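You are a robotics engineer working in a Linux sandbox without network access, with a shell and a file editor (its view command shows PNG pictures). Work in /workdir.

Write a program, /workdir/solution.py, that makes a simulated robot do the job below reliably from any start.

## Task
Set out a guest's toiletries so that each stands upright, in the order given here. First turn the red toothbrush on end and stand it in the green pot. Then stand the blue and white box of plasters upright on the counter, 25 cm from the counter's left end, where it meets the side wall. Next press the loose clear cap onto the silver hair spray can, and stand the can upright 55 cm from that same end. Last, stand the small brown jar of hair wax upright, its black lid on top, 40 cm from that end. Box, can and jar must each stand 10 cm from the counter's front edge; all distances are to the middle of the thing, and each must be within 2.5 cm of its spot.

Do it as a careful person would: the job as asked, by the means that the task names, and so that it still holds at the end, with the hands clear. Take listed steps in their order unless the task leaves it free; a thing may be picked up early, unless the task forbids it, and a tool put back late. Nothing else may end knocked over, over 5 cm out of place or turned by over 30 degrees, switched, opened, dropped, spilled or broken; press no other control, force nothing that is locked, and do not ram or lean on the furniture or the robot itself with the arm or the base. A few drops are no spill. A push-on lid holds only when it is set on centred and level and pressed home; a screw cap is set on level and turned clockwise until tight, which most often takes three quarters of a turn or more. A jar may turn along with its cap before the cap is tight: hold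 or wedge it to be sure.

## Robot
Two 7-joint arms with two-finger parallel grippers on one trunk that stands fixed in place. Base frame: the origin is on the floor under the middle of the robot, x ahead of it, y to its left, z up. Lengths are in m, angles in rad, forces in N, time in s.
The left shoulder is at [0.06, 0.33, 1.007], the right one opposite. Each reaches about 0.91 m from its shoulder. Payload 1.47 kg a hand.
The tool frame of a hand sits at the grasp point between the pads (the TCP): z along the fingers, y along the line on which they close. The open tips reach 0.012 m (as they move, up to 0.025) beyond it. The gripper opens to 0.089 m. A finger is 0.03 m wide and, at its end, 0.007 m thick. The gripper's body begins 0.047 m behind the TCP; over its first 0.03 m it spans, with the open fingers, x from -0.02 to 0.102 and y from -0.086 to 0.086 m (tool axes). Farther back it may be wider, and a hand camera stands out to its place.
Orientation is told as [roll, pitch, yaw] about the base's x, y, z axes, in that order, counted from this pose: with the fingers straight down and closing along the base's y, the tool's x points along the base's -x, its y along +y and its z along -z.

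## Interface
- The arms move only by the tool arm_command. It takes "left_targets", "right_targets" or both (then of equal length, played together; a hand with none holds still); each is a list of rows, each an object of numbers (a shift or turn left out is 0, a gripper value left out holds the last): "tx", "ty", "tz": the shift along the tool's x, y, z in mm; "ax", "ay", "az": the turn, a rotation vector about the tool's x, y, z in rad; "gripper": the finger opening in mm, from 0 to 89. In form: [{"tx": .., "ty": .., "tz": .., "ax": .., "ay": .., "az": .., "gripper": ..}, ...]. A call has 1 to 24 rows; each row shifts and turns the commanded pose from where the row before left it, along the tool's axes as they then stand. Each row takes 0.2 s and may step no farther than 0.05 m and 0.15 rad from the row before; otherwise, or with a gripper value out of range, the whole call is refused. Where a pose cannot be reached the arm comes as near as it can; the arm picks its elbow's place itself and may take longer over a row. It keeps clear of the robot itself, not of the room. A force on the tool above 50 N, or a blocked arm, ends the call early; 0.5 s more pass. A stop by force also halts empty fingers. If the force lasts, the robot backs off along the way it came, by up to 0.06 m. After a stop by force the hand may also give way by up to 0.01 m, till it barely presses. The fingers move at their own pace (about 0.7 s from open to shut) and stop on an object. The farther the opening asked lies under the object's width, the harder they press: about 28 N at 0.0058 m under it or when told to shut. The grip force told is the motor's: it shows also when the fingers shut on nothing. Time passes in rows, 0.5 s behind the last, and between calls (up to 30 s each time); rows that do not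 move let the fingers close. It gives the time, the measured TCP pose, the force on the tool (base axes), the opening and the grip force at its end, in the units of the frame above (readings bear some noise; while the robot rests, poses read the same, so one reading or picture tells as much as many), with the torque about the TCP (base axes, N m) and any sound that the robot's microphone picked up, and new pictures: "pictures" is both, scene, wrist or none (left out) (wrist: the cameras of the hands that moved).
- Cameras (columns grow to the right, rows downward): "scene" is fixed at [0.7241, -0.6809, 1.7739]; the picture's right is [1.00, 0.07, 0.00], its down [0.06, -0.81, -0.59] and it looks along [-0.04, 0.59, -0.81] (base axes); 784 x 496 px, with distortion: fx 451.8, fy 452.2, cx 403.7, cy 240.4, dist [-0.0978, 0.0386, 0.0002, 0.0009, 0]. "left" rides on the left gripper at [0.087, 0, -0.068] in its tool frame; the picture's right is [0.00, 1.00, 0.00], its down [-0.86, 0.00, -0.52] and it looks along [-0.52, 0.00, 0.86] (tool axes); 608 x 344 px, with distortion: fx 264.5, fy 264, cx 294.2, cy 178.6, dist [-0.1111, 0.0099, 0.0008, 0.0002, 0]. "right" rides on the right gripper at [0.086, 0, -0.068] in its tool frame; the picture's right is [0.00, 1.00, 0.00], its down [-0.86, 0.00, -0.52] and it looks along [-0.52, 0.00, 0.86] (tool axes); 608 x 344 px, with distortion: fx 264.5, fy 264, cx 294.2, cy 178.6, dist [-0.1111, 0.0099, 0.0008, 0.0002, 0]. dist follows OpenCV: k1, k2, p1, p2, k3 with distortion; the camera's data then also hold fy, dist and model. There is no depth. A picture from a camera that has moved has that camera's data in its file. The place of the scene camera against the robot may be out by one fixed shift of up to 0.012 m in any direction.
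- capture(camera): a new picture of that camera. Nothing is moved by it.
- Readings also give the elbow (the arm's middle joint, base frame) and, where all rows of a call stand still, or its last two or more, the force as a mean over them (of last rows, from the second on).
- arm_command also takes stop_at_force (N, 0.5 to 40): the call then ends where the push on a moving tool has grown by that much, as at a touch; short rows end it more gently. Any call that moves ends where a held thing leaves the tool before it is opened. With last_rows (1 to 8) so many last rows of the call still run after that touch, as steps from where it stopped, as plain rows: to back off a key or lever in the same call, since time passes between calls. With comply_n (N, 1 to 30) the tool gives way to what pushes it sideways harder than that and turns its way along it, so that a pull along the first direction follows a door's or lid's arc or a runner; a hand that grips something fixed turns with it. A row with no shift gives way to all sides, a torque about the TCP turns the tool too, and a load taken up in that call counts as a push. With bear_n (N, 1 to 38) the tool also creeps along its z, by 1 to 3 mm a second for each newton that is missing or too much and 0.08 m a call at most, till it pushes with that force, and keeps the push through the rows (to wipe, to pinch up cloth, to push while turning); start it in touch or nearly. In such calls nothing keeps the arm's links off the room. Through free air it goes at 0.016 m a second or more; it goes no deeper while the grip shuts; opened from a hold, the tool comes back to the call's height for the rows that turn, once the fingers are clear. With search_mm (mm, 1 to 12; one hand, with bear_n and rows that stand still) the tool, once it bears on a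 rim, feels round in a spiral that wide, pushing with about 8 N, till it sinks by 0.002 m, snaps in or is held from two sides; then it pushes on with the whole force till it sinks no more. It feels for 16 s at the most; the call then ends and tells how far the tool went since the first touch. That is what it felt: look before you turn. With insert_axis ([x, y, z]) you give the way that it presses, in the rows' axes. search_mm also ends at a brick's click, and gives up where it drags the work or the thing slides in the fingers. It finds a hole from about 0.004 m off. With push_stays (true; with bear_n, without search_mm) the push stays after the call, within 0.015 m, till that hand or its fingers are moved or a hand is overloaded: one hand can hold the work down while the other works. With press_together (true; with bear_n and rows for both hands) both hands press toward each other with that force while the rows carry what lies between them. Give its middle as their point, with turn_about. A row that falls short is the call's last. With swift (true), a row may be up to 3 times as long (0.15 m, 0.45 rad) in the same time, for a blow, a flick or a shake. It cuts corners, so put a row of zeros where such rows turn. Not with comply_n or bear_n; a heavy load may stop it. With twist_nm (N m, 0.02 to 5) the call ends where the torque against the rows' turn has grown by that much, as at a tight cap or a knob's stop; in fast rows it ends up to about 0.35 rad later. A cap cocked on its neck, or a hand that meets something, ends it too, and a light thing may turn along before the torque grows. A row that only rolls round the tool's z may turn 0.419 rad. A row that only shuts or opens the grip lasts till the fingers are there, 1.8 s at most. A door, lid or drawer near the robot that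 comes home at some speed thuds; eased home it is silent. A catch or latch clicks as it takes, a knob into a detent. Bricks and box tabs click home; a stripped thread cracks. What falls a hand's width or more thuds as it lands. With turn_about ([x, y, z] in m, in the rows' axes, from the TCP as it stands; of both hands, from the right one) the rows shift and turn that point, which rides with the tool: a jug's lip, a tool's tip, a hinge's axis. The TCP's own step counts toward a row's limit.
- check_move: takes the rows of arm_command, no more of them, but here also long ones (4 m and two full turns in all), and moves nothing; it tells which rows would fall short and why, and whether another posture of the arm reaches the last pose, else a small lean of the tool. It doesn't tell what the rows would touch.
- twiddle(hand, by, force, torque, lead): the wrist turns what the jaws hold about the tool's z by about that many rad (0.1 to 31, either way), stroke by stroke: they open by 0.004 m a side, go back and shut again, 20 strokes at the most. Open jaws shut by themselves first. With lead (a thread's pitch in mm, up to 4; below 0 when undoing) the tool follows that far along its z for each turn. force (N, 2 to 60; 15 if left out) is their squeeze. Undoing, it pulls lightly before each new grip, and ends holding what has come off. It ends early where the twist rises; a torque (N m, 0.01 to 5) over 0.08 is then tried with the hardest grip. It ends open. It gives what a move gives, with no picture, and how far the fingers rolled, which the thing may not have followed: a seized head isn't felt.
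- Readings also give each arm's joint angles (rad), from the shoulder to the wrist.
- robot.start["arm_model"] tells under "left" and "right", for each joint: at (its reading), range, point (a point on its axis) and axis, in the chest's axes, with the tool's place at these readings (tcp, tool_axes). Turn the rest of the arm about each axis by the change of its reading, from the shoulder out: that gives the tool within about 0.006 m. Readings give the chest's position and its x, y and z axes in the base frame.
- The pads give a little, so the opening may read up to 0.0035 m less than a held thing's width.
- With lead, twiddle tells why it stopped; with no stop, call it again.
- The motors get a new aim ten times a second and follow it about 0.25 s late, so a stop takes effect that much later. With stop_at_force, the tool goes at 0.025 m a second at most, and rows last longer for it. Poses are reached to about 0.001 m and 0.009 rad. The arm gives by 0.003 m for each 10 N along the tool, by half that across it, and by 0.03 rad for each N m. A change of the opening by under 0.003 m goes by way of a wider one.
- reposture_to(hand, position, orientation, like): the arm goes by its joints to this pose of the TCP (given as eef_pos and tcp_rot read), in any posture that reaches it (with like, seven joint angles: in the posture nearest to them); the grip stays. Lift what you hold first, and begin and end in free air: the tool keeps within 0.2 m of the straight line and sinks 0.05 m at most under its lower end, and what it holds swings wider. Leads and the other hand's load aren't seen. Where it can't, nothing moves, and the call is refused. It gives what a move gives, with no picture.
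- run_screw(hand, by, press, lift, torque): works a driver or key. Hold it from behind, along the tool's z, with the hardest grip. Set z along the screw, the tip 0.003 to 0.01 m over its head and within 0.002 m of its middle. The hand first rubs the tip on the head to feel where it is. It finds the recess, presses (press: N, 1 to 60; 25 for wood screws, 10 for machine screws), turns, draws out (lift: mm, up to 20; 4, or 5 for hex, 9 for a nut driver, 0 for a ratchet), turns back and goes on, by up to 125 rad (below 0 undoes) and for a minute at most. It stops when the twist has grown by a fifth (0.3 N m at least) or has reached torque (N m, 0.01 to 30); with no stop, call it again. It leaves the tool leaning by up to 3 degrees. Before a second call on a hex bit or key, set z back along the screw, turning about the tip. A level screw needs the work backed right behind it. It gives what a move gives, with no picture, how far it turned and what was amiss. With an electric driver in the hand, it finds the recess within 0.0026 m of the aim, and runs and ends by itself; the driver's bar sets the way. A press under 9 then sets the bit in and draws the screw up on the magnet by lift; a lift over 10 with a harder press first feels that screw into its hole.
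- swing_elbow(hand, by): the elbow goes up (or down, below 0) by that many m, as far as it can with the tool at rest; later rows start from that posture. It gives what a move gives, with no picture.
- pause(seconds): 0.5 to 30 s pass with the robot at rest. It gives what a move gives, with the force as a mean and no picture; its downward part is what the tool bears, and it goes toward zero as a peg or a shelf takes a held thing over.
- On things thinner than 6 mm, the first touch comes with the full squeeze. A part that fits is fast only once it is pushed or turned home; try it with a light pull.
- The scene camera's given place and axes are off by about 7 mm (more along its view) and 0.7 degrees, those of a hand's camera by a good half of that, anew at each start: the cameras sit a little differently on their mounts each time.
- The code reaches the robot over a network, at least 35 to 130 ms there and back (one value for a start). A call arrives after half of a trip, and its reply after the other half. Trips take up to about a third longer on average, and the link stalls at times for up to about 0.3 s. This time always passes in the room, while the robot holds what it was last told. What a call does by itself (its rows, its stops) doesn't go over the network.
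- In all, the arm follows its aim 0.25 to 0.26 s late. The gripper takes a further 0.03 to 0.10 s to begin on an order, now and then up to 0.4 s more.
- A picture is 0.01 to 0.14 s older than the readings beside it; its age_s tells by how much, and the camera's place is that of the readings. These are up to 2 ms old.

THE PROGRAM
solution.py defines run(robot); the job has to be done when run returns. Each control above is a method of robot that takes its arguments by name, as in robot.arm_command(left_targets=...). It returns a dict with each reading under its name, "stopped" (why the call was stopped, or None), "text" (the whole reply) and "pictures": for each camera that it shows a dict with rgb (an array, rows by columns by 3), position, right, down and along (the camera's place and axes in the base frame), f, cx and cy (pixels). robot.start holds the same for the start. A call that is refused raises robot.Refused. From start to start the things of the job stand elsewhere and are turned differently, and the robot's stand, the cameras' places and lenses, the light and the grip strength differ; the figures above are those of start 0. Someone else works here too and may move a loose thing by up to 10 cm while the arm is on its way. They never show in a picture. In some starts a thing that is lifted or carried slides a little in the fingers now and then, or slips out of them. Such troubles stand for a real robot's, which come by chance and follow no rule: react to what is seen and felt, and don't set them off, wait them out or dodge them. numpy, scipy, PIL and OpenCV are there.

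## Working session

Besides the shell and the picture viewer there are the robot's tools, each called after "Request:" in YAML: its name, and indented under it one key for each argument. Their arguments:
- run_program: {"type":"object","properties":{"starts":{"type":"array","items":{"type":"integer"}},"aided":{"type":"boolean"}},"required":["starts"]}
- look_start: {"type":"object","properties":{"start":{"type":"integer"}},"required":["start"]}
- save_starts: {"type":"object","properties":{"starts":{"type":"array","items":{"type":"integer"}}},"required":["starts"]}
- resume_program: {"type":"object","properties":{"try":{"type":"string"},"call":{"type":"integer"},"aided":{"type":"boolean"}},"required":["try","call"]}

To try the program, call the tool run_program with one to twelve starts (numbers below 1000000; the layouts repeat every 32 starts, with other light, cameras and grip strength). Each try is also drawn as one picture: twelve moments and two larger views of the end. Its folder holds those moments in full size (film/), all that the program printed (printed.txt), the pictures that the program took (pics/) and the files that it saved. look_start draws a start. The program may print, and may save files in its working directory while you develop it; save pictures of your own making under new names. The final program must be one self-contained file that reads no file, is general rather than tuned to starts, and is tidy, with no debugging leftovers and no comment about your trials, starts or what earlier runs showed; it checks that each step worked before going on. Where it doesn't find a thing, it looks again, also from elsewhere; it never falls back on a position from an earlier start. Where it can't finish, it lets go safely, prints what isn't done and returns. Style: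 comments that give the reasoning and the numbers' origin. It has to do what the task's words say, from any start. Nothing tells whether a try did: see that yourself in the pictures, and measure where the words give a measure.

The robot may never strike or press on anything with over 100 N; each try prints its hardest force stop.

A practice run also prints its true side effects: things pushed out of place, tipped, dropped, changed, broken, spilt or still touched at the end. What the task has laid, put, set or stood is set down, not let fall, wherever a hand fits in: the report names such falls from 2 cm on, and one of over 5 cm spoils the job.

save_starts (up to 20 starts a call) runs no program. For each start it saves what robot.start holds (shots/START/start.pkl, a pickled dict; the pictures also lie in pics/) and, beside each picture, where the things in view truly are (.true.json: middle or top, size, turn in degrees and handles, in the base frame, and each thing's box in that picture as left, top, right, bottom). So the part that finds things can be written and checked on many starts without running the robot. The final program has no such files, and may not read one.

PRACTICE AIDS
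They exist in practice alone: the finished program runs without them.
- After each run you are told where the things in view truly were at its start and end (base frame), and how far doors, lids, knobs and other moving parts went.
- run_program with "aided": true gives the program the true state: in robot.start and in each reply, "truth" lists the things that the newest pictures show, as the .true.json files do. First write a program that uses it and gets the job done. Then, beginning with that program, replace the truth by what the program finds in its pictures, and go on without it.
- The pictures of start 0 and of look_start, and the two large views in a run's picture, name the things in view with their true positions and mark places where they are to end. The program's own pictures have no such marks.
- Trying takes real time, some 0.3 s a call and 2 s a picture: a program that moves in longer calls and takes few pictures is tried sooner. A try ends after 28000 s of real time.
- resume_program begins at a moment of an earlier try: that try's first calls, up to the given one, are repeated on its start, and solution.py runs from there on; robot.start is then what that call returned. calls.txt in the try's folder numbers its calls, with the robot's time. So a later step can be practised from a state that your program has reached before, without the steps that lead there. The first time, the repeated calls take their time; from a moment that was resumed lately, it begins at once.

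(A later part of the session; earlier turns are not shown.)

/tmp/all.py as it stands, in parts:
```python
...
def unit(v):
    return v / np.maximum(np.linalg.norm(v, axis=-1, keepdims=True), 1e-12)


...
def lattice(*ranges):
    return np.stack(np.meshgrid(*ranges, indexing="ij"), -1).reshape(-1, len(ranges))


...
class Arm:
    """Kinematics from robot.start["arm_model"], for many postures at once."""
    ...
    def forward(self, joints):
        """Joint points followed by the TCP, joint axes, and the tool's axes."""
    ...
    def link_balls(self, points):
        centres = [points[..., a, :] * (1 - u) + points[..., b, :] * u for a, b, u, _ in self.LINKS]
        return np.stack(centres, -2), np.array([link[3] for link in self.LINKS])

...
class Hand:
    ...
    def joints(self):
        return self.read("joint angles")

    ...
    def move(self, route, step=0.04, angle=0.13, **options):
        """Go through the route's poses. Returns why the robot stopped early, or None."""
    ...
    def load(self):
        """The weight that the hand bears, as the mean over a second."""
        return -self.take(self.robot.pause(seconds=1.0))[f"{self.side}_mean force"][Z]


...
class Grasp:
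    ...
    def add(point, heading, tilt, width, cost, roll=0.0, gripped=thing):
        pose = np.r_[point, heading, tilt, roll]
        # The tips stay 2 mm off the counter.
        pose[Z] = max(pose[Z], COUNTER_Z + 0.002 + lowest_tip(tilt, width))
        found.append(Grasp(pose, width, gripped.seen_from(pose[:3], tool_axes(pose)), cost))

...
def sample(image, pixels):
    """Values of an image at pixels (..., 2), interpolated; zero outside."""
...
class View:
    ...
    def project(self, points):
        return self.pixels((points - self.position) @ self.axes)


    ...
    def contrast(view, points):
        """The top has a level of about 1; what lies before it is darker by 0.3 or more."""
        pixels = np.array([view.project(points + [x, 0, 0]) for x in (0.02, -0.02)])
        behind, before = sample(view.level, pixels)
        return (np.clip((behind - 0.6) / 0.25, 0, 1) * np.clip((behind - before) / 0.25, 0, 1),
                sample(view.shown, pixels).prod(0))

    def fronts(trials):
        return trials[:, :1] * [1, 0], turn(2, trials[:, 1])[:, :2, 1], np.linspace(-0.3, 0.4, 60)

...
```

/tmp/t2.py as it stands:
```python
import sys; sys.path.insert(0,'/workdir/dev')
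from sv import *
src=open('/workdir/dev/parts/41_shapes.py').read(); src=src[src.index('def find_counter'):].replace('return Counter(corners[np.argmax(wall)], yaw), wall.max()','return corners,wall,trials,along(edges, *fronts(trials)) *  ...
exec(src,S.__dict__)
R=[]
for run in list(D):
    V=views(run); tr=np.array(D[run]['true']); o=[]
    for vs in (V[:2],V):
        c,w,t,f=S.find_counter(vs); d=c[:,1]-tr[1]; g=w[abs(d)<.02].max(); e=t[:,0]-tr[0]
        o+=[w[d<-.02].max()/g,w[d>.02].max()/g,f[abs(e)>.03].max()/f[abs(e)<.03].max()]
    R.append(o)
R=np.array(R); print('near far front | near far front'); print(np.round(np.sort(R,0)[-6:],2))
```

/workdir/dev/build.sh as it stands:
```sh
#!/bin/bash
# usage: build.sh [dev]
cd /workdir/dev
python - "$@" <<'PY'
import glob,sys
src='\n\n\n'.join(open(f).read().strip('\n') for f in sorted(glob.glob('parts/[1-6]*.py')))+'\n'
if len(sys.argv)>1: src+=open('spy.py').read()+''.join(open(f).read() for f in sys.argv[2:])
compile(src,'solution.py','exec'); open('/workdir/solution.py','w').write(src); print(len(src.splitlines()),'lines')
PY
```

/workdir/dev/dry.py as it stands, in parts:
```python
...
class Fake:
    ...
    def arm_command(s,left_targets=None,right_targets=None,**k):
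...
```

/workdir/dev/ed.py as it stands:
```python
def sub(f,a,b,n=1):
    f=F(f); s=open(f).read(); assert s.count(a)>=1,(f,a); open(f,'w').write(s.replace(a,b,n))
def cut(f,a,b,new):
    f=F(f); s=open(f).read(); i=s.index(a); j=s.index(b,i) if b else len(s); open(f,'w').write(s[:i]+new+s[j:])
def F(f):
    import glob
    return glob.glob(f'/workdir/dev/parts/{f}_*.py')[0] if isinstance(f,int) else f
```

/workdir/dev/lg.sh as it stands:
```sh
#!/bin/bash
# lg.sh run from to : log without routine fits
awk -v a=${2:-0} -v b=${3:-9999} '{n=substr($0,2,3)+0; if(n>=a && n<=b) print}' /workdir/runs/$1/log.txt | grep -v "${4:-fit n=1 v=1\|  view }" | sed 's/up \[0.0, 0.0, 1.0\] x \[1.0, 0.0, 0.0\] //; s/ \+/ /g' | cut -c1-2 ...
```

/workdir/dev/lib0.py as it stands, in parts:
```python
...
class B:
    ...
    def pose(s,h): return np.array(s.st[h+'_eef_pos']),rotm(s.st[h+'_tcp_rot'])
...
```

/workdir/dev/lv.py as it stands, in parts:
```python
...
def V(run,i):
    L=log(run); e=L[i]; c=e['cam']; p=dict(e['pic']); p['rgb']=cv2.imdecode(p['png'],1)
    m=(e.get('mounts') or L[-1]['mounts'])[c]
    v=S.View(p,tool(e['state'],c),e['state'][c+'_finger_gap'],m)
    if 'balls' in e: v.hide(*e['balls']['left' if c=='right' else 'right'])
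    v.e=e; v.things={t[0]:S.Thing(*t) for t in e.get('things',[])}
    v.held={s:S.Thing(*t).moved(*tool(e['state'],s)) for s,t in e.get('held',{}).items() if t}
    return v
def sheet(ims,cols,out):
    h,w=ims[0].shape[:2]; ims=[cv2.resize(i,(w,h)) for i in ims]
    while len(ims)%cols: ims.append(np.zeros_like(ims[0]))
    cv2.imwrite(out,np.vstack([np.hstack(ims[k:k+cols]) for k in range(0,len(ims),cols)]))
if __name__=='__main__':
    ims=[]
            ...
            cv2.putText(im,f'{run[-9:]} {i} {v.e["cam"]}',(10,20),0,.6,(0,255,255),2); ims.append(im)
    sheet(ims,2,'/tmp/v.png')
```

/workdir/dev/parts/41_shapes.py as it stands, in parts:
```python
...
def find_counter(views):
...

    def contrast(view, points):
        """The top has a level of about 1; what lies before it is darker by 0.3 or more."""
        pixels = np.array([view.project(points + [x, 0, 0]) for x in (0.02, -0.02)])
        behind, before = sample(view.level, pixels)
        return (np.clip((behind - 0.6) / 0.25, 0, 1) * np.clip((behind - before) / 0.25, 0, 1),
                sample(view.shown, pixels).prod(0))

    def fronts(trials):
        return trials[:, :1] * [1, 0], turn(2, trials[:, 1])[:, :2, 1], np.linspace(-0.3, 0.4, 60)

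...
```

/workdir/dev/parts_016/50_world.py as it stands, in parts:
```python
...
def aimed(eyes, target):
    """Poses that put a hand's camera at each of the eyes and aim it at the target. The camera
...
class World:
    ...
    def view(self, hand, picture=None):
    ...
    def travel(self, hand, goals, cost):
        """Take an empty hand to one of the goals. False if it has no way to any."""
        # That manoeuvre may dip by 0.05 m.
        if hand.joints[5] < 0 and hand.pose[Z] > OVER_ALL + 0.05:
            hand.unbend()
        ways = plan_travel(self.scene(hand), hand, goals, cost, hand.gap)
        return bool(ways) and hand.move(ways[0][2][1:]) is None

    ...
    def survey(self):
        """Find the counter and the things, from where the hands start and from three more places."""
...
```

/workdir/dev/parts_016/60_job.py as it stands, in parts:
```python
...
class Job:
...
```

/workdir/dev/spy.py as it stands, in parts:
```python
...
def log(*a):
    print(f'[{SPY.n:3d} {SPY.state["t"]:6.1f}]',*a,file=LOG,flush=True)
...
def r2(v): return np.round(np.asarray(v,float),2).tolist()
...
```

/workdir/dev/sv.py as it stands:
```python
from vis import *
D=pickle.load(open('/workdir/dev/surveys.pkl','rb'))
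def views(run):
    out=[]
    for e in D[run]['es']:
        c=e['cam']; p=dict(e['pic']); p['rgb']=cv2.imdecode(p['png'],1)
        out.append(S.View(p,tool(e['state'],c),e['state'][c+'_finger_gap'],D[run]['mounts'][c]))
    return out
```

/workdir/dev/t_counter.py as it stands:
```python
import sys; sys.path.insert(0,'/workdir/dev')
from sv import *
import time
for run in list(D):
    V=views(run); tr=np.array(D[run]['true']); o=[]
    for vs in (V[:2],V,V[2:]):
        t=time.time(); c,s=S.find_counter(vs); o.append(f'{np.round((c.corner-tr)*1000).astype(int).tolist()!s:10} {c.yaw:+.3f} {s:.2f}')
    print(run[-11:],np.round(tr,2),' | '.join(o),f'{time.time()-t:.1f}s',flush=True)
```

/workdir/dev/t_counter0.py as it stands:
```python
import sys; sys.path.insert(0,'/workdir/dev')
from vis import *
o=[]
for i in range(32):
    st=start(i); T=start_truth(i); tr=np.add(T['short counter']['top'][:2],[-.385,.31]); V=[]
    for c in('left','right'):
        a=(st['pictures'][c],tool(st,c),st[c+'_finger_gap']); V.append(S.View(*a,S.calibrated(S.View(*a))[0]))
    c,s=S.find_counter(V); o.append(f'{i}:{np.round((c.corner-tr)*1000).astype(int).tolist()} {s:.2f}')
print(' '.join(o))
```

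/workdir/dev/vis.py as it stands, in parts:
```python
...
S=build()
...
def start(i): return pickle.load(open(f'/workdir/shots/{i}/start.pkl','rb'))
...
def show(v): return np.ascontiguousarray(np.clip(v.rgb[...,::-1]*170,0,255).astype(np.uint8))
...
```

```bash
cd /workdir/dev; export OMP_NUM_THREADS=1 OPENBLAS_NUM_THREADS=1; python - <<'E'
from ed import *
cut(41,'    def contrast(view, points):','    def fronts(trials):','''    def contrast(view, points):
        """The top has a level of about 1; all that lies before it is darker by 0.3 or more."""
        pixels = np.array([view.project(points + [x, 0, 0]) for x in (0.02, -0.015, -0.04)])
        behind, *before = sample(view.level, pixels)
        return (np.clip((behind - 0.6) / 0.25, 0, 1) * np.clip((behind - np.maximum(*before)) / 0.25, 0, 1),
                sample(view.shown, pixels).prod(0))

''')
E
python /tmp/t2.py; python t_counter0.py; python t_counter.py | awk '{print}' | cut -c1-90 | head -50 | awk 'NR%4==1'
```

```text
near far front | near far front
[[0.24 0.51 0.24 0.14 0.31 0.16]
 [0.24 0.51 0.25 0.15 0.33 0.16]
 [0.28 0.51 0.25 0.16 0.35 0.16]
 [0.36 0.52 0.27 0.16 0.36 0.17]
 [0.36 0.52 0.28 0.17 0.38 0.21]
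 [0.36 0.65 0.39 0.25 0.48 0.26]]
0:[0, 0] 0.21 1:[-2, 1] 0.19 2:[5, 1] 0.16 3:[0, 0] 0.13 4:[2, 0] 0.22 5:[-2, 2] 0.22 6:[0, 0] 0.26 7:[0, 6] 0.24 8:[-7, 0] 0.26 9:[1, 1] 0.22 10:[-4, 8] 0.24 11:[-2, 5] 0.30 12:[0, 3] 0.31 13:[-1, 3] 0.22 14:[1, -1] 0.28 15:[-2, 1] 0.29 16:[1, 3] 0.20 17:[-1, 0] 0.15 18:[-6, 3] 0.24 19:[-1, 1] 0.18 20:[-6, 5] 0.14 21:[-2, 0] 0.23 22:[-2, 1] 0.20 23:[-1, 2] 0.31 24:[2, -1] 0.24 25:[-4, -2] 0.22 26:[-1, 1] 0.21 27:[1, 4] 0.18 28:[0, -2] 0.22 29:[-2, 1] 0.09 30:[-3, -2] 0.26 31:[2, 2] 0.16
012_start41 [0.43 0.48] [-3, 0]    +0.002 0.18 | [0, 2]     +0.000 0.27 | [3, 4]     +0.00
013_start41 [0.43 0.48] [-3, 0]    +0.002 0.18 | [0, 2]     +0.000 0.27 | [2, 2]     +0.00
013_start47 [0.38 0.53] [-6, -1]   +0.005 0.21 | [4, 3]     -0.006 0.28 | [4, 3]     -0.00
014_start49 [0.38 0.53] [0, 6]     -0.002 0.17 | [-1, -4]   +0.001 0.18 | [-1, -4]   +0.00
014_start53 [0.38 0.58] [0, 4]     +0.001 0.25 | [1, 2]     +0.000 0.30 | [1, 0]     +0.00
015_start56 [0.38 0.53] [0, 5]     +0.000 0.30 | [-1, 4]    +0.001 0.36 | [-1, 3]    +0.00
015_start60 [0.43 0.48] [1, 4]     +0.000 0.26 | [0, 1]     +0.001 0.34 | [0, 1]     +0.00
015_start65 [0.38 0.48] [-3, 0]    -0.003 0.21 | [0, 0]     +0.001 0.27 | [1, 3]     +0.00
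016_start0 [0.43 0.48] [0, 0]     +0.003 0.21 | [-1, 3]    +0.000 0.28 | [-3, 5]    +0.000
016_start12 [0.43 0.58] [0, 3]     -0.001 0.31 | [-1, 4]    +0.000 0.34 | [-2, -6]   +0.00
016_start6 [0.33 0.58] [0, 0]     +0.000 0.26 | [1, -3]    -0.001 0.29 | [1, -5]    -0.001
```

```bash
cd /workdir/dev; ./lg.sh 016_start7 0 14 "fit n"; sed -n 1,14p ../runs/016_start7/calls.txt | cut -c1-300
```

```text
[ 0 0.0] view left 2 [0.37, 0.14, 1.24, 3.14, -0.0, 0.0]
[ 0 0.0] calib [89.9, -1.9, -70.2, -5.0] 0.61
[ 0 0.0] view right 2 [0.36, -0.14, 1.24, 3.14, -0.0, 0.0]
[ 0 0.0] calib [90.5, -6.3, -65.6, 5.5] 0.52
[ 0 0.0] counter [428.6, 485.0] -0.01 0.23 true [430.0, 480.0]
[ 2 7.6] view right 2 [0.53, -0.34, 1.16, 0.0, 0.5, 0.0]
[ 5 14.6] view left 3 [0.53, 0.04, 1.16, 6.28, 0.5, 0.0]
[ 7 16.6] !! stop: stopped in row 6 (left hand): the arm was blocked; the commanded pose is now the measured one
[ 7 16.6] !! no travel left
[ 7 16.6] counter [433.4, 485.0] -0.006 0.27 true [430.0, 480.0]
[ 8 26.6] !! stop: stopped in row 15 (left hand): the arm was blocked; the commanded pose is now the measured one
[ 8 26.6] !! no travel left
[ 8 26.6] plan_pick right brush [0.5, -0.39, 0.84, 1.21, 0.0, 0.0] 2.0s
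[ 10 33.3] view right 4 [0.5, -0.39, 1.08, 1.21, 0.0, 0.0]
[ 11 33.3] view left 5 [0.43, 0.29, 1.21, 7.38, -0.33, 0.0]
[ 13 36.0] view right 6 [0.5, -0.39, 0.89, 1.21, 0.0, 0.0]
[ 14 36.0] view left 7 [0.43, 0.29, 1.21, 7.38, -0.33, 0.0]
1 6.3 s arm_command
2 7.6 s arm_command
3 7.7 s capture
4 13.3 s arm_command
5 14.6 s arm_command
6 14.7 s capture
7 16.6 s arm_command
8 26.6 s arm_command
9 29.9 s arm_command
10 33.3 s arm_command
11 33.4 s capture
12 33.6 s capture
13 36.0 s arm_command
14 36.1 s capture
```

```bash
cd /workdir/dev; export OMP_NUM_THREADS=1 OPENBLAS_NUM_THREADS=1; cat > /tmp/t3.py <<'E'
import pickle,numpy as np
L=pickle.load(open('/workdir/runs/016_start7/log.pkl','rb'))
for e in L[:8]: s=e['state']; print(e['n'],e['cam'],s['left_joint angles'],s['left_elbow'],s['left_eef_pos'],s['left_force'],s['right_eef_pos'])
st=pickle.load(open('/workdir/shots/7/start.pkl','rb')); print(st['arm_model']['left']['range'])
import glob
for r in sorted(glob.glob('/workdir/runs/01[56]*')):
    L=pickle.load(open(r+'/log.pkl','rb')); print(r[-11:],L[0]['state']['left_joint angles'][6],L[3]['state']['left_joint angles'],L[4]['state']['left_joint angles'])
E
python /tmp/t3.py
```

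```text
0 right [1.028, -0.248, -0.356, 1.491, -0.091, 1.883, -2.487] [0.0641, 0.3584, 1.3043] [0.3675, 0.1357, 1.235] [0.4, -0.8, -0.6] [0.3641, -0.144, 1.2445]
0 left [1.028, -0.248, -0.356, 1.491, -0.091, 1.883, -2.487] [0.0641, 0.3584, 1.3043] [0.3675, 0.1357, 1.235] [0.4, -0.8, -0.6] [0.3641, -0.144, 1.2445]
3 right [1.026, -0.248, -0.354, 1.491, -0.091, 1.883, -2.487] [0.0641, 0.3584, 1.3043] [0.3676, 0.1357, 1.235] [-0.1, -0.1, 0.8] [0.5286, -0.3395, 1.1612]
6 left [0.726, -0.054, -0.056, 1.705, -0.346, 1.112, 0.763] [0.089, 0.307, 1.302] [0.5283, 0.0403, 1.1613] [-0.3, 0.1, 0.3] [0.5289, -0.3399, 1.1611]
11 right [0.361, -0.14, -0.398, 1.471, 0.244, 1.951, 1.138] [0.077, 0.3454, 1.3026] [0.4278, 0.29, 1.212] [0.2, -0.1, 0.6] [0.5033, -0.386, 1.076]
12 left [0.361, -0.14, -0.398, 1.471, 0.244, 1.951, 1.138] [0.077, 0.3454, 1.3026] [0.4278, 0.29, 1.212] [0.2, -0.1, 0.6] [0.5033, -0.386, 1.076]
14 right [0.361, -0.14, -0.398, 1.471, 0.244, 1.951, 1.138] [0.077, 0.3454, 1.3026] [0.4278, 0.29, 1.212] [0.5, 0.3, -0.6] [0.5028, -0.3867, 0.8925]
15 left [0.361, -0.14, -0.398, 1.471, 0.244, 1.951, 1.138] [0.077, 0.3454, 1.3026] [0.4278, 0.29, 1.212] [0.5, 0.3, -0.6] [0.5028, -0.3867, 0.8925]
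[[-3.05433, 3.05433], [-2.02458, 2.05949], [-3.05433, 3.05433], [-0.05236, 3.15905], [-3.05433, 3.05433], [-1.65806, 3.10669], [-3.05433, 3.05433]]
015_start56 -2.508 [0.478, -0.185, 0.23, 1.833, -0.305, 1.121, 0.792] [0.415, -0.539, -0.147, 2.157, -0.237, 1.045, 0.34]
015_start57 -2.482 [0.414, -0.326, 0.339, 1.953, -0.251, 1.136, 0.82] [0.379, -0.71, -0.08, 2.269, -0.22, 1.11, 0.356]
015_start58 -2.621 [-0.028, -0.414, 0.674, 1.955, -0.045, 1.114, 0.667] [0.028, -0.721, 0.145, 2.276, 0.023, 1.087, 0.155]
015_start59 -2.62 [0.099, -0.202, 0.557, 1.829, -0.22, 1.094, 0.726] [0.07, -0.525, 0.105, 2.157, -0.035, 1.014, 0.18]
015_start60 -2.69 [0.112, -0.054, 0.534, 1.7, -0.3, 1.1, 0.733] [0.007, -0.368, 0.141, 2.039, -0.028, 0.974, 0.161]
015_start61 -2.667 [0.009, -0.239, 0.632, 1.847, -0.173, 1.093, 0.703] [0.009, -0.552, 0.148, 2.171, 0.003, 1.023, 0.152]
015_start62 -2.423 [0.541, -0.321, 0.241, 1.955, -0.295, 1.152, 0.855] [0.375, -0.637, 0.012, 2.203, -0.365, 1.232, 0.85]
015_start64 -2.635 [0.204, -0.061, 0.449, 1.71, -0.304, 1.103, 0.742] [0.094, -0.379, 0.073, 2.049, -0.065, 0.981, 0.192]
015_start65 -2.793 [0.091, -0.229, 0.564, 1.848, -0.199, 1.096, 0.719] [0.068, -0.548, 0.105, 2.169, -0.031, 1.025, 0.182]
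015_start66 -2.581 [0.291, -0.176, 0.386, 1.819, -0.271, 1.108, 0.756] [0.211, -0.506, -0.003, 2.143, -0.119, 1.019, 0.241]
015_start67 -2.885 [-0.038, -0.225, 0.67, 1.831, -0.173, 1.089, 0.7] [-0.063, -0.531, 0.199, 2.152, 0.044, 1.018, 0.12]
015_start68 -2.485 [0.368, -0.192, 0.328, 1.838, -0.286, 1.115, 0.78] [0.316, -0.539, -0.075, 2.166, -0.183, 1.035, 0.297]
/016_start0 -2.63 [0.201, -0.056, 0.447, 1.705, -0.302, 1.098, 0.733] [0.087, -0.372, 0.077, 2.044, -0.059, 0.977, 0.185]
/016_start1 -2.578 [0.194, -0.211, 0.476, 1.845, -0.232, 1.1, 0.742] [0.145, -0.541, 0.049, 2.169, -0.079, 1.021, 0.216]
016_start10 -2.487 [0.415, -0.199, 0.288, 1.848, -0.293, 1.112, 0.792] [0.365, -0.552, -0.11, 2.173, -0.209, 1.037, 0.319]
016_start11 -2.522 [0.834, -0.18, -0.086, 1.834, -0.386, 1.138, 0.85] [0.749, -0.588, -0.379, 2.15, -0.436, 1.1, 0.494]
016_start12 -2.274 [0.963, -0.051, -0.288, 1.7, -0.354, 1.114, 0.77] [0.888, -0.447, -0.545, 2.019, -0.442, 1.058, 0.463]
016_start13 -2.594 [0.197, -0.206, 0.473, 1.843, -0.243, 1.094, 0.75] [0.147, -0.531, 0.049, 2.164, -0.08, 1.016, 0.222]
/016_start2 -2.471 [0.525, -0.173, 0.182, 1.827, -0.319, 1.112, 0.796] [0.463, -0.532, -0.185, 2.154, -0.26, 1.038, 0.356]
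/016_start3 -2.653 [0.049, -0.223, 0.599, 1.841, -0.194, 1.091, 0.714] [0.035, -0.536, 0.129, 2.162, -0.01, 1.016, 0.162]
/016_start6 -2.618 [-0.037, -0.412, 0.674, 1.951, -0.04, 1.112, 0.656] [0.019, -0.71, 0.152, 2.271, 0.028, 1.08, 0.152]
/016_start7 -2.487 [0.726, -0.054, -0.056, 1.705, -0.346, 1.112, 0.763] [0.361, -0.14, -0.398, 1.471, 0.244, 1.951, 1.138]
/016_start8 2.981 [-0.145, -0.286, 0.756, 1.859, -0.103, 1.087, 0.661] [-0.119, -0.576, 0.239, 2.18, 0.087, 1.03, 0.093]
/016_start9 -2.635 [0.288, -0.052, 0.361, 1.705, -0.312, 1.096, 0.74] [0.164, -0.368, 0.016, 2.039, -0.096, 0.981, 0.211]
```

View /workdir/runs/016_start7/film.png

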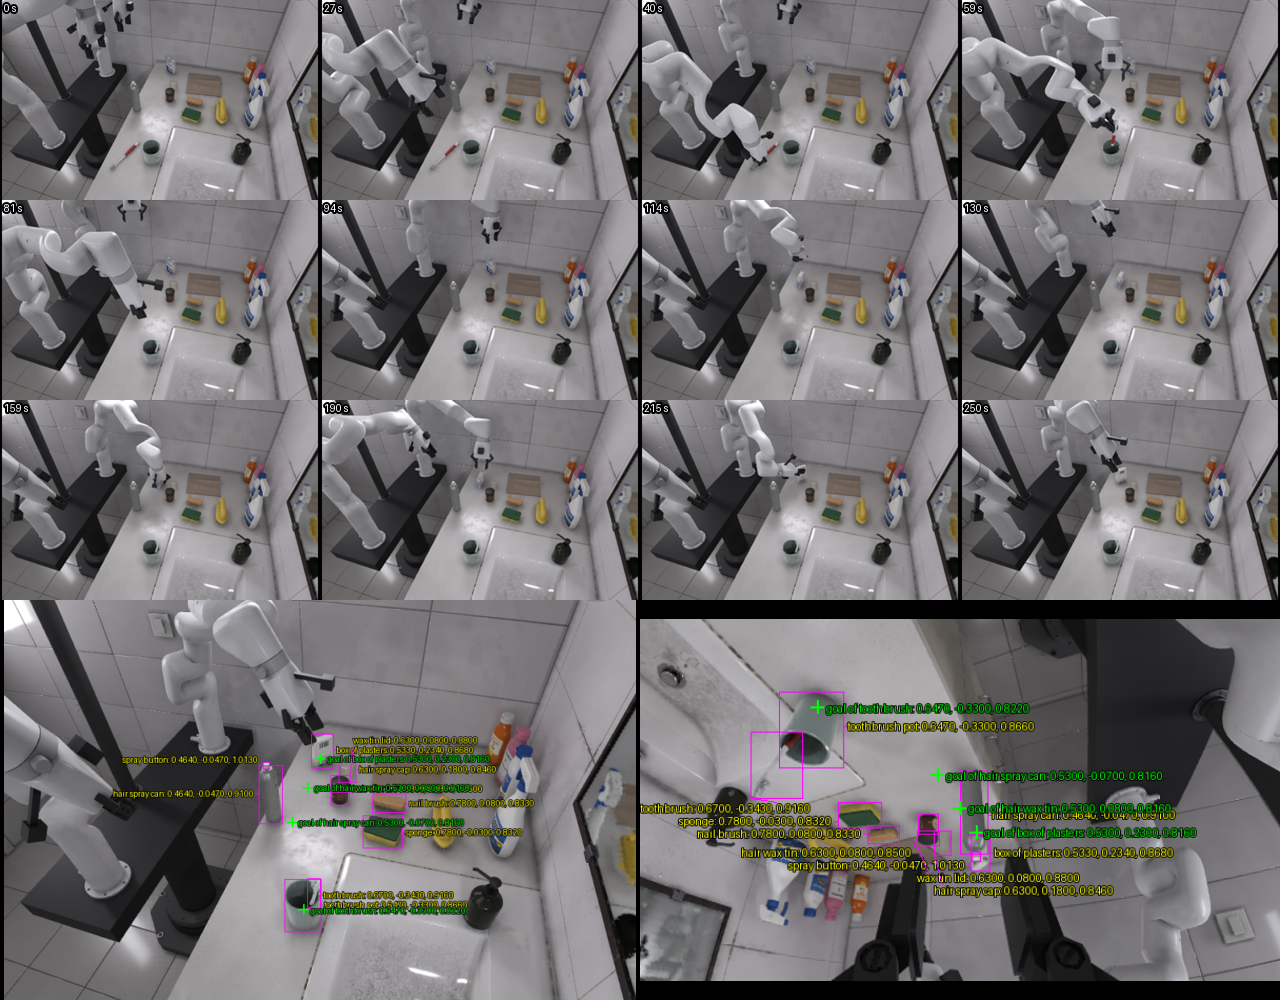

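```bash
cd /workdir/dev; ./build.sh >/dev/null; cat >> ../solution.py <<'E'

def run(robot):
    import pickle
    st=dict(robot.start)
    if 'arm_model' not in st: print('no arm model')
    from scipy.spatial.transform import Rotation as R
    axes=R.from_euler('xyz',st['left_tcp_rot']).as_matrix()@np.diag([-1.,1,-1])
    d=axes.T@[0,20,0]
    for k in range(12):
        r=robot.arm_command(left_targets=[dict(tx=d[0],ty=d[1],tz=d[2])],pictures='scene' if k in(9,11) else 'none')
        print(r['left_eef_pos'],r['left_joint angles'],r['left_elbow'],r['left_force'],r['stopped'])
        if r['stopped']: print(r['text']); robot.capture(camera='scene'); break
E
```

```text
(no output)
```

Request:
resume_program:
  try: "016_start7"
  call: 6

```text
start 7: the program ran to its end; ended at 21 s after 8 calls; force stops 0; side effects: none; picture: runs/017_start7/film.png
truly, at the start (base frame, m): toothbrush middle [0.518, -0.35, 0.824], turned -113.0 degrees; toothbrush pot top [0.647, -0.33, 0.822], turned -77.0 degrees; box of plasters middle [0.568, 0.36, 0.868], turned -40.0 degrees; short counter top [0.815, 0.17, 0.816], turned -90.0 degrees; hair spray can middle [0.464, -0.047, 0.91], turned 118.0 degrees; hair wax tin middle [0.63, 0.08, 0.85], turned -90.0 degrees; spray button middle [0.464, -0.047, 1.013], slid to -0.0 (shut 0.0, open 0.003); wax tin lid middle [0.63, 0.08, 0.88], turned -90.0 degrees
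truly, at the end (base frame, m): toothbrush middle [0.518, -0.35, 0.824], turned -113.0 degrees; toothbrush pot top [0.647, -0.33, 0.822], turned -77.0 degrees; box of plasters middle [0.568, 0.36, 0.868], turned -40.0 degrees; short counter top [0.815, 0.17, 0.816], turned -90.0 degrees; hair spray can middle [0.464, -0.047, 0.91], turned 118.0 degrees; hair wax tin middle [0.63, 0.08, 0.85], turned -90.0 degrees; spray button middle [0.464, -0.047, 1.013], slid to -0.0 (shut 0.0, open 0.003); wax tin lid middle [0.63, 0.08, 0.88], turned -90.0 degrees; hair spray cap middle [0.63, 0.18, 0.846], turned -90.0 degrees; toothbrush pot middle [0.647, -0.33, 0.866], turned -77.0 degrees; nail brush middle [0.78, 0.08, 0.833], turned -5.0 degrees; sponge middle [0.78, -0.03, 0.832]
truly, parts that move: spray button slides from 0 (shut) to 3 (open) mm: -0 at the start, -0 to -0 on the way, -0 at the end
[0.5285, 0.0603, 1.1612] [0.709, -0.098, -0.073, 1.756, -0.332, 1.093, 0.724] [0.0817, 0.32, 1.3035] [-0.3, -0.3, 0.1] None
[0.5284, 0.0798, 1.1615] [0.693, -0.136, -0.091, 1.796, -0.325, 1.08, 0.691] [0.0712, 0.3273, 1.3054] [-0.5, -0.8, 0.0] None
[0.5287, 0.0999, 1.1614] [0.677, -0.173, -0.11, 1.838, -0.318, 1.066, 0.658] [0.064, 0.333, 1.305] [-0.2, 0.0, 0.1] None
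[0.5282, 0.1203, 1.1608] [0.756, -0.213, -0.209, 1.876, -0.337, 1.061, 0.641] [0.0569, 0.3439, 1.3008] [0.4, 0.2, 0.1] None
[0.5286, 0.1397, 1.16] [0.738, -0.246, -0.229, 1.909, -0.333, 1.051, 0.606] [0.0509, 0.352, 1.3035] [-0.6, -0.5, -0.3] None
[0.5285, 0.159, 1.1592] [0.723, -0.279, -0.248, 1.941, -0.332, 1.04, 0.571] [0.0455, 0.3601, 1.3006] [-0.1, -0.1, 0.9] None
[0.5279, 0.1532, 1.1539] [0.723, -0.262, -0.236, 1.936, -0.332, 1.045, 0.565] [0.0486, 0.3578, 1.3024] [0.4, -0.7, 0.1] stopped in row 1 (left hand): the arm was blocked (forearm on something outside); the commanded pose is now the measured one
t: 21.4
left_eef_pos: [0.5279, 0.1532, 1.1539]
left_tcp_rot: [-0.021, 0.487, 3.115]
left_force: [0.4, -0.7, 0.1]
left_wrist_torque: [-0.01, 0.01, 0.01]
left_finger_gap: 0.0887
left_finger_force: 0.1
left_joint angles: [0.723, -0.262, -0.236, 1.936, -0.332, 1.045, 0.565]
left_elbow: [0.0486, 0.3578, 1.3024]
right_eef_pos: [0.5286, -0.3396, 1.1608]
right_tcp_rot: [-0.003, 0.501, 3.138]
right_force: [-0.2, -0.4, 0.6]
right_wrist_torque: [0.01, -0.01, 0.01]
right_finger_gap: 0.0887
right_finger_force: 0.0
right_joint angles: [0.3, -0.414, -0.258, 2.065, -0.143, 0.979, 0.091]
right_elbow: [-0.006, -0.3646, 1.2961]
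left joints allow a turn about the tool's z of: [4.014, -2.618]
the left forearm leant on something, up to 52 N
chest position: [0.0, 0.0, 1.007]
chest axes: [[1.0, 0.0, 0.0], [0.0, 1.0, 0.0], [0.0, 0.0, 1.0]]
hardest press of base, trunk or arm so far: 51 N
stops so far: 1
stopped in row 1 (left hand): the arm was blocked (forearm on something outside); the commanded pose is now the measured one
```

```bash
cd /workdir/dev; cat > hook_arm.py <<'E'

def _run(robot):
    job=Job(robot); w=job.world; w.survey(); left,right=w.hands
    left.move([np.r_[0.45,0.33,1.2,left.pose[3:]]])
    for eye in ((0.62,0.05,1.35),(0.5,0.1,1.6),(0.3,-0.05,1.35),(0.2,-0.05,1.55),(0.25,0.15,1.65),(0.15,-0.05,1.25)):
        P=left.arm.forward(left.joints[None])[0][0]
        eyes=np.array(eye)+lattice([0,.04,-.04],[0,-.04,-.08],[0,-.04,.04])
        ok=w.travel(right,aimed(eyes,P[3]*.7+P[5]*.3),np.arange(27)*.05); print(ok,r2(right.pose)); w.view(right)
    robot.capture(camera='scene')
E
./build.sh dev hook_arm.py
```

```text
1916 lines
```

Request:
run_program:
  starts: [10]
  aided: true

```text
start 10: the program ran to its end; ended at 36 s after 18 calls; force stops 0; side effects: none; picture: runs/018_start10/film.png
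truly, at the start (base frame, m): toothbrush middle [0.421, -0.072, 0.824], turned 91.0 degrees; toothbrush pot top [0.556, -0.305, 0.822], turned -171.0 degrees; box of plasters middle [0.454, 0.41, 0.868], turned -40.0 degrees; short counter top [0.765, 0.27, 0.816], turned -90.0 degrees; hair spray can middle [0.621, -0.022, 0.91], turned 98.0 degrees; hair wax tin middle [0.58, 0.18, 0.85], turned -90.0 degrees; wax tin lid middle [0.58, 0.18, 0.88], turned -90.0 degrees; spray button middle [0.621, -0.022, 1.013], slid to -0.0 (shut 0.0, open 0.003); hair spray cap middle [0.58, 0.28, 0.846], turned -90.0 degrees
truly, at the end (base frame, m): toothbrush middle [0.421, -0.072, 0.824], turned 91.0 degrees; toothbrush pot top [0.556, -0.305, 0.822], turned -171.0 degrees; box of plasters middle [0.454, 0.41, 0.868], turned -40.0 degrees; short counter top [0.765, 0.27, 0.816], turned -90.0 degrees; hair spray can middle [0.621, -0.022, 0.91], turned 98.0 degrees; hair wax tin middle [0.58, 0.18, 0.85], turned -90.0 degrees; wax tin lid middle [0.58, 0.18, 0.88], turned -90.0 degrees; hair spray cap middle [0.58, 0.28, 0.846], turned -90.0 degrees; spray button middle [0.621, -0.022, 1.013], slid to -0.0 (shut 0.0, open 0.003)
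truly, parts that move: spray button slides from 0 (shut) to 3 (open) mm: -0 at the start, -0 to -0 on the way, -0 at the end
False [0.48, -0.34, 1.16, 0.0, 0.5, 0.0]
False [0.48, -0.34, 1.16, 0.0, 0.5, 0.0]
True [0.24, 0.04, 1.35, -1.01, -1.02, 0.0]
False [0.24, 0.04, 1.35, -1.01, -1.02, 0.0]
False [0.24, 0.04, 1.35, -1.01, -1.02, 0.0]
True [0.12, 0.04, 1.3, -1.31, -1.15, 0.0]
```

```bash
cd /workdir/dev; export OMP_NUM_THREADS=1 OPENBLAS_NUM_THREADS=1; cat > t_arm.py <<'E'
import sys; sys.path.insert(0,'/workdir/dev')
from lv import *
def overlay(run,i,z=2):
    v=V(run,i); st=v.e['state']; other='left' if v.e['cam']=='right' else 'right'
    A=S.Arm(start(int(run.split('start')[1])%32)['arm_model'][other],[0,0,1.007],np.eye(3))
    P,Ax,_=A.forward(np.array([st[other+'_joint angles']])); 
    im=cv2.resize(show(v),None,fx=z,fy=z,interpolation=cv2.INTER_CUBIC)
    C,Rr=A.link_balls(P[0]) if A.link_balls.__code__.co_argcount==2 else A.link_balls(P[0],Ax[0])
    for c,r in zip(C,Rr):
        d=(c-v.position)@v.axes[:,2]
        if d>.05:
            u=S.unit(c-v.position); a=S.unit(np.cross(u,[.3,.2,1])); b=np.cross(u,a); D=np.linalg.norm(c-v.position); k=np.linspace(0,6.3,60)[:,None]
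            ring=c-u*r*r/D+r*np.sqrt(max(1-r*r/D/D,0))*(np.cos(k)*a+np.sin(k)*b)
            cv2.polylines(im,[(v.project(ring)*z).astype(np.int32)],False,(0,200,0),1)
    for k,p in enumerate(P[0]):
        q=(v.project(p)*z).astype(int); cv2.circle(im,tuple(q.tolist()),3,(0,0,255),-1); cv2.putText(im,str(k),tuple((q+5).tolist()),0,.5,(0,0,255))
    for t in np.arange(-.14,.141,.02): cv2.circle(im,tuple((v.project(P[0,3]+t*Ax[0,3])*z).astype(int).tolist()),2,(255,0,0) if t>0 else (255,255,0),-1)
    return im,P[0],Ax[0],v
if __name__=='__main__':
    ims=[]
    for a in sys.argv[1:]:
        run,idx=a.split(':')
        for i in map(int,idx.split(',')):
            im,P,Ax,v=overlay(run,i); ims.append(im); print(np.round(P,3),np.round(Ax[3],2),v.position)
    sheet(ims,1,'/tmp/v.png')
E
python t_arm.py 018_start10:7,10
```

```text
[[ 0.06   0.33   1.007]
 [ 0.06   0.33   1.007]
 [-0.107  0.392  1.24 ]
 [-0.064  0.388  1.271]
 [ 0.266  0.344  1.381]
 [ 0.266  0.344  1.381]
 [ 0.378  0.33   1.332]
 [ 0.45   0.33   1.2  ]] [ 0.18  0.98 -0.13] [ 0.3014652  -0.05103756  1.31267989]
[[ 0.06   0.33   1.007]
 [ 0.06   0.33   1.007]
 [-0.107  0.392  1.24 ]
 [-0.064  0.388  1.271]
 [ 0.266  0.344  1.381]
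 [ 0.266  0.344  1.381]
 [ 0.378  0.33   1.332]
 [ 0.45   0.33   1.2  ]] [ 0.18  0.98 -0.13] [ 0.15218671 -0.05261554  1.25212058]
```

View /tmp/v.png

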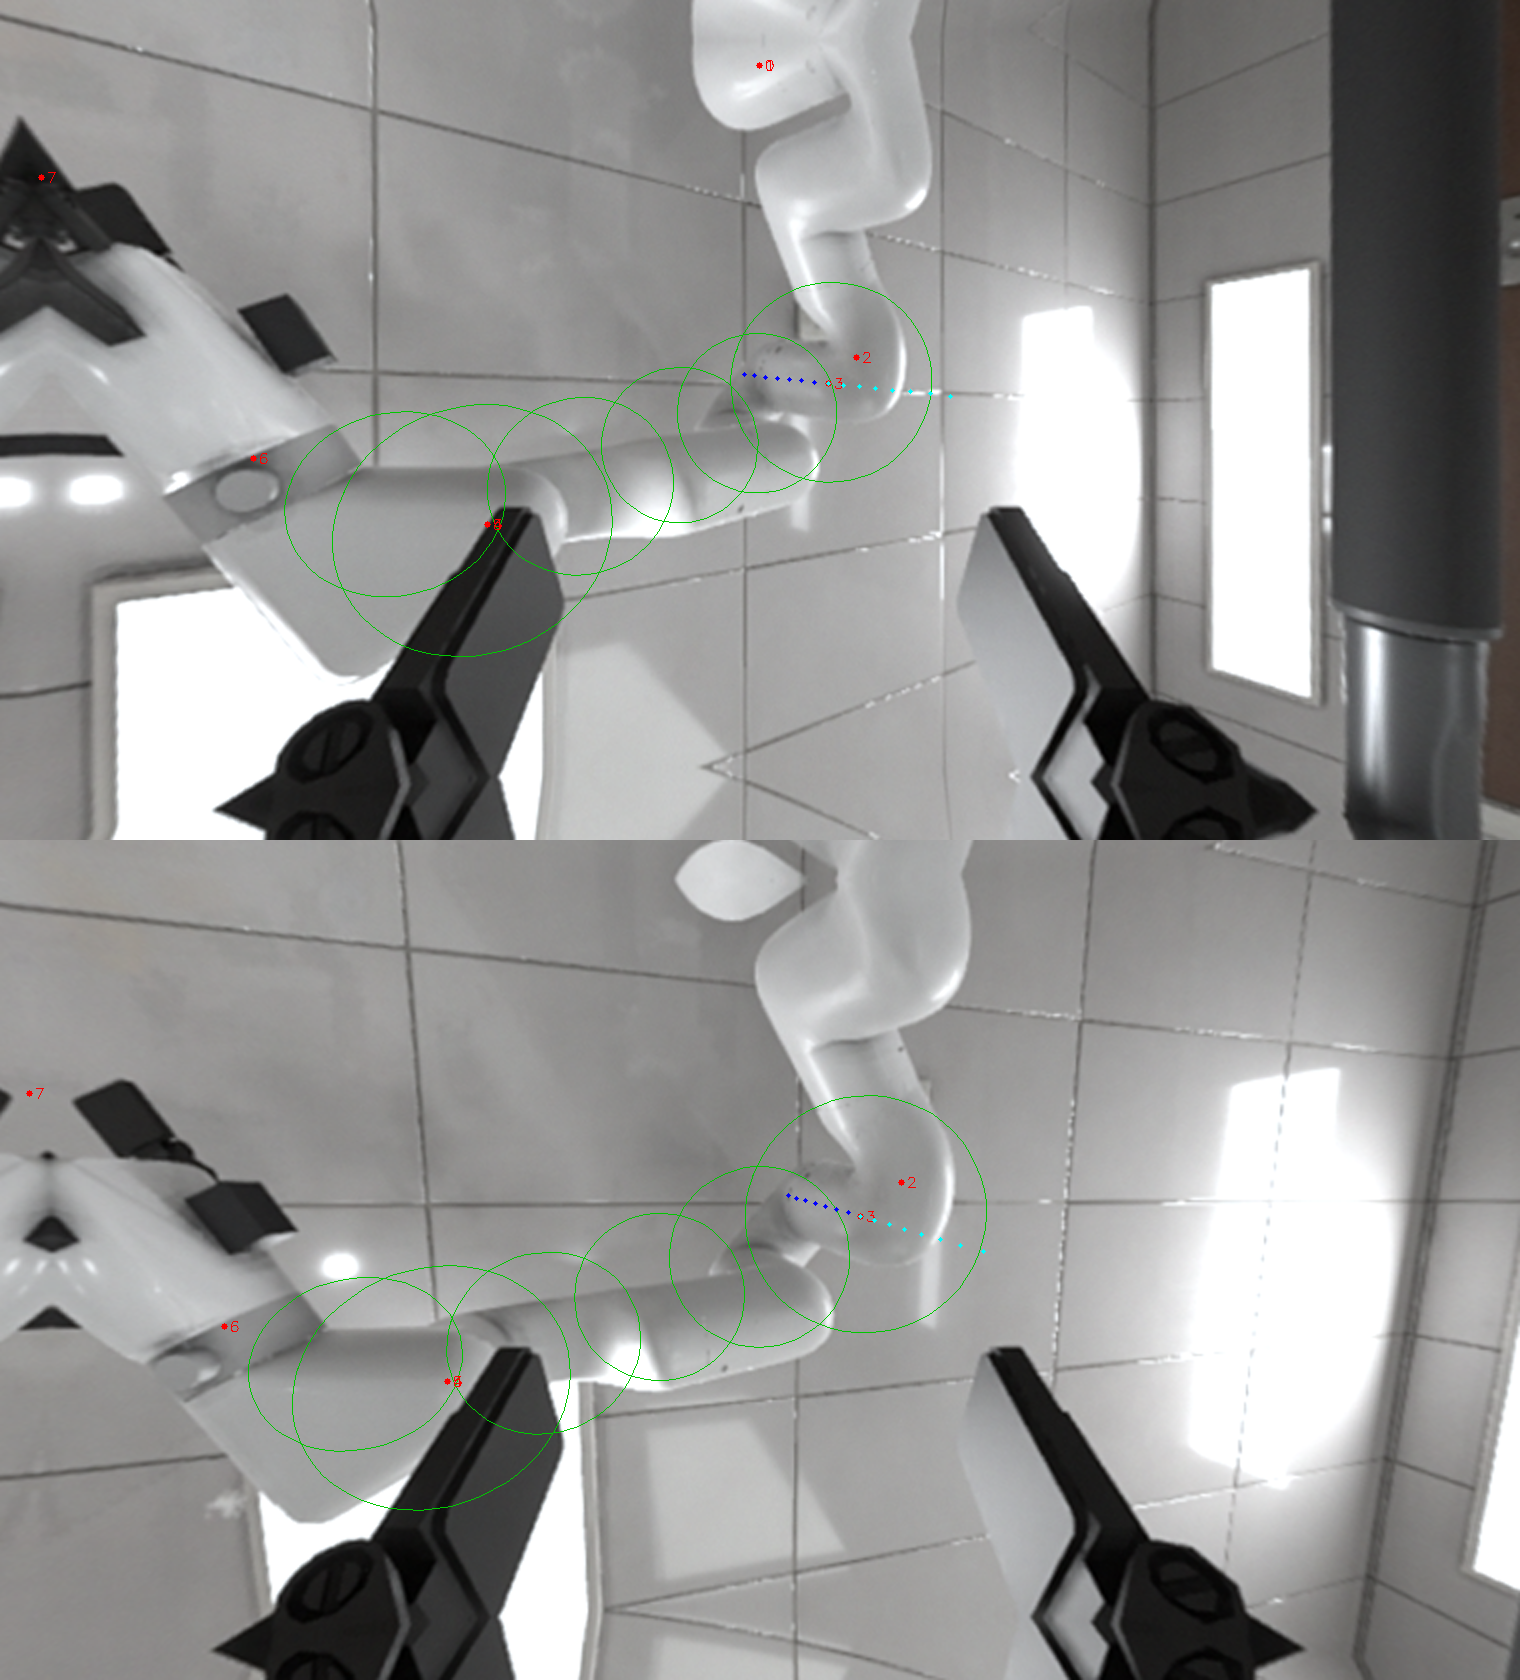

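```bash
cd /workdir/dev; export OMP_NUM_THREADS=1 OPENBLAS_NUM_THREADS=1; cat > /tmp/t4.py <<'E'
import sys; sys.path.insert(0,'/workdir/dev')
from lv import *
for i,px in((7,(800,300)),(7,(800,340)),(10,(930,1080-840))):
    v=V('018_start10',i); d=v.axes@np.r_[(np.array(px)/2-np.array(S.CANVAS)/2)/v.focal,1]; print('switch',v.position+d*(0.58-v.position[1])/d[1])
from sv import D
for run in D:
    if D[run]['true'][1]>.54 or run<'014': continue
    L=pickle.load(open(f'/workdir/runs/{run}/log.pkl','rb')); A=S.Arm(start(int(run.split('start')[1])%32)['arm_model']['left'],[0,0,1.007],np.eye(3))
    Q=np.array([e['state']['left_joint angles'] for e in L]); P,Ax,_=A.forward(Q); a=Ax[:,3]
    cl=D[run]['true'][1]-(P[:,3,1]+.11*a[:,1]+.048*np.sqrt(1-a[:,1]**2))
    u=S.unit(P[:,5]-P[:,0]); side=S.unit(np.cross([0,0,1],u)); e=P[:,3]-P[:,0]; sw=np.arctan2((e*side).sum(1),(e*np.cross(u,side)).sum(1))
    k=cl.argmin(); print(run[-11:],np.round(D[run]['true'],2),'start %.3f min %.3f'%(cl[0],cl[k]),'n',L[k]['n'],Q[k,:4],np.round(P[k,7],2),'swivel',np.round(sw[[0,3,4,6,len(sw)//3,len(sw)//2,2*len(sw)//3,-1]],2))
E
python /tmp/t4.py; python - <<'E'
import json,glob
n=set()
for f in glob.glob('/workdir/shots/*/pics/*.true.json'):
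    for t in json.load(open(f))['things']: n.add(t['name'])
print(n)
E
```

```text
switch [-0.16890001  0.58        1.13094649]
switch [-0.16884324  0.58        1.19040092]
switch [-0.25229883  0.58        1.10130038]
014_start41 [0.43 0.48] start 0.016 min 0.016 n 0 [ 0.414 -0.349  0.112  1.85 ] [0.37 0.14 1.15] swivel [-0.07 -0.04 -0.06 -0.03  0.03  0.04  0.08 -0.08]
014_start47 [0.38 0.53] start 0.023 min 0.023 n 3 [ 1.145 -0.363 -0.435  1.588] [0.36 0.16 1.23] swivel [ 0.31 -0.02  0.09  0.34 -0.15  0.01  0.04 -0.18]
014_start49 [0.38 0.53] start 0.006 min 0.006 n 0 [ 0.834 -0.485 -0.25   1.744] [0.33 0.21 1.22] swivel [ 0.26 -0.1   0.04  0.15  0.12  0.01  0.02 -0.08]
014_start52 [0.38 0.53] start 0.010 min 0.010 n 0 [ 0.684 -0.522 -0.169  1.805] [0.32 0.22 1.21] swivel [ 0.2  -0.15 -0.06 -0.05 -0.25 -0.09  0.11 -0.61]
014_start54 [0.33 0.53] start 0.015 min 0.015 n 0 [ 1.018 -0.412 -0.347  1.916] [0.36 0.14 1.14] swivel [ 0.23 -0.14  0.13  0.17 -0.05  0.07  0.21 -0.11]
014_start55 [0.28 0.53] start 0.178 min 0.039 n 47 [-0.403  0.398  0.375  1.703] [0.59 0.45 0.92] swivel [-0.49 -0.63 -0.36 -0.26  0.14 -0.17 -0.43 -0.36]
015_start56 [0.38 0.53] start 0.043 min 0.031 n 8 [ 0.415 -0.539 -0.147  2.157] [0.48 0.26 1.16] swivel [ 0.15 -0.06  0.13  0.21 -0.05  0.03  0.13 -0.45]
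015_start57 [0.33 0.53] start 0.003 min 0.003 n 0 [ 1.026 -0.457 -0.358  1.74 ] [0.35 0.18 1.21] swivel [ 0.33 -0.16  0.11  0.14 -0.33 -0.09  0.32 -0.45]
015_start58 [0.33 0.48] start 0.009 min 0.009 n 0 [ 0.527 -0.319 -0.007  1.609] [0.36 0.16 1.22] swivel [ 0.   -0.38 -0.19 -0.14 -0.97 -0.12  0.19 -0.26]
015_start59 [0.38 0.48] start 0.008 min 0.008 n 0 [ 0.497 -0.342  0.023  1.712] [0.36 0.15 1.2 ] swivel [-0.01 -0.15 -0.09 -0.05 -0.01  0.19  0.48 -0.86]
015_start60 [0.43 0.48] start 0.011 min 0.011 n 0 [ 0.368 -0.398  0.084  1.751] [0.35 0.17 1.2 ] swivel [-0.06 -0.04 -0.08 -0.08  0.03  0.09  0.18 -0.05]
015_start61 [0.38 0.53] start 0.010 min 0.010 n 3 [ 0.579 -0.588 -0.113  2.002] [0.32 0.22 1.16] swivel [ 0.14 -0.2  -0.13 -0.15  0.06 -0.03  0.16 -0.37]
015_start62 [0.33 0.53] start 0.001 min 0.001 n 0 [ 1.175 -0.452 -0.449  1.738] [0.35 0.17 1.2 ] swivel [ 0.38 -0.11 -0.01  0.23 -0.04 -0.07  0.19 -0.46]
015_start64 [0.43 0.48] start 0.009 min 0.009 n 0 [ 0.463 -0.356  0.044  1.73 ] [0.36 0.16 1.2 ] swivel [-0.03 -0.04 -0.04 -0.17  0.01  0.01  0.12 -0.06]
015_start65 [0.38 0.48] start 0.014 min 0.014 n 0 [ 0.407 -0.293 -0.058  1.754] [0.41 0.21 1.17] swivel [ 0.03 -0.17 -0.09 -0.24  0.01 -0.    0.16 -0.45]
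015_start66 [0.38 0.53] start 0.010 min 0.010 n 0 [ 0.773 -0.485 -0.211  1.792] [0.34 0.2  1.2 ] swivel [ 0.21 -0.09  0.    0.06  0.06  0.01  0.09 -0.44]
015_start67 [0.38 0.53] start 0.025 min 0.025 n 0 [ 0.426 -0.565 -0.19   2.058] [0.36 0.29 1.14] swivel [ 0.2  -0.19 -0.17 -0.18  0.07 -0.02  0.14 -0.25]
016_start0 [0.43 0.48] start 0.013 min 0.013 n 0 [ 0.44  -0.347  0.073  1.756] [0.36 0.15 1.18] swivel [-0.05 -0.03 -0.04 -0.    0.01  0.23 -0.07 -0.15]
016_start1 [0.38 0.48] start 0.008 min 0.008 n 0 [ 0.595 -0.309 -0.03   1.693] [0.37 0.14 1.19] swivel [ 0.02 -0.14 -0.04 -0.18 -0.18  0.03  0.   -0.06]
016_start13 [0.38 0.53] start 0.009 min 0.009 n 0 [ 0.703 -0.525 -0.169  1.969] [0.34 0.2  1.16] swivel [ 0.17 -0.13 -0.04 -0.02  0.04 -0.    0.13 -0.37]
016_start2 [0.38 0.53] start 0.013 min 0.013 n 0 [ 0.993 -0.422 -0.333  1.852] [0.36 0.16 1.16] swivel [ 0.24 -0.04  0.16  0.25  0.25 -0.   -0.02 -0.43]
016_start3 [0.38 0.53] start 0.013 min 0.013 n 0 [ 0.586 -0.567 -0.106  2.021] [0.33 0.21 1.15] swivel [ 0.12 -0.18 -0.11 -0.13 -0.11 -0.13 -0.13 -0.13]
016_start7 [0.43 0.48] start 0.004 min 0.004 n 0 [ 1.028 -0.248 -0.356  1.491] [0.37 0.14 1.23] swivel [ 0.17  0.    0.09  0.09  0.02  0.1  -0.01  0.05]
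016_start8 [0.38 0.48] start 0.143 min 0.033 n 50 [-0.654  0.038  0.667  2.21 ] [0.55 0.31 0.91] swivel [-0.65 -0.28 -0.22 -0.19 -0.21 -0.26 -0.25 -0.23]
016_start9 [0.43 0.48] start 0.009 min 0.009 n 0 [ 0.52  -0.318 -0.014  1.564] [0.35 0.17 1.24] swivel [ 0.01 -0.02 -0.01 -0.12  0.04  0.21 -0.44 -0.27]
{'hair spray can', 'toothbrush', 'short counter', 'spray button', 'wax tin lid', 'toothbrush pot', 'hair spray cap', 'hair wax tin', 'box of plasters'}
```

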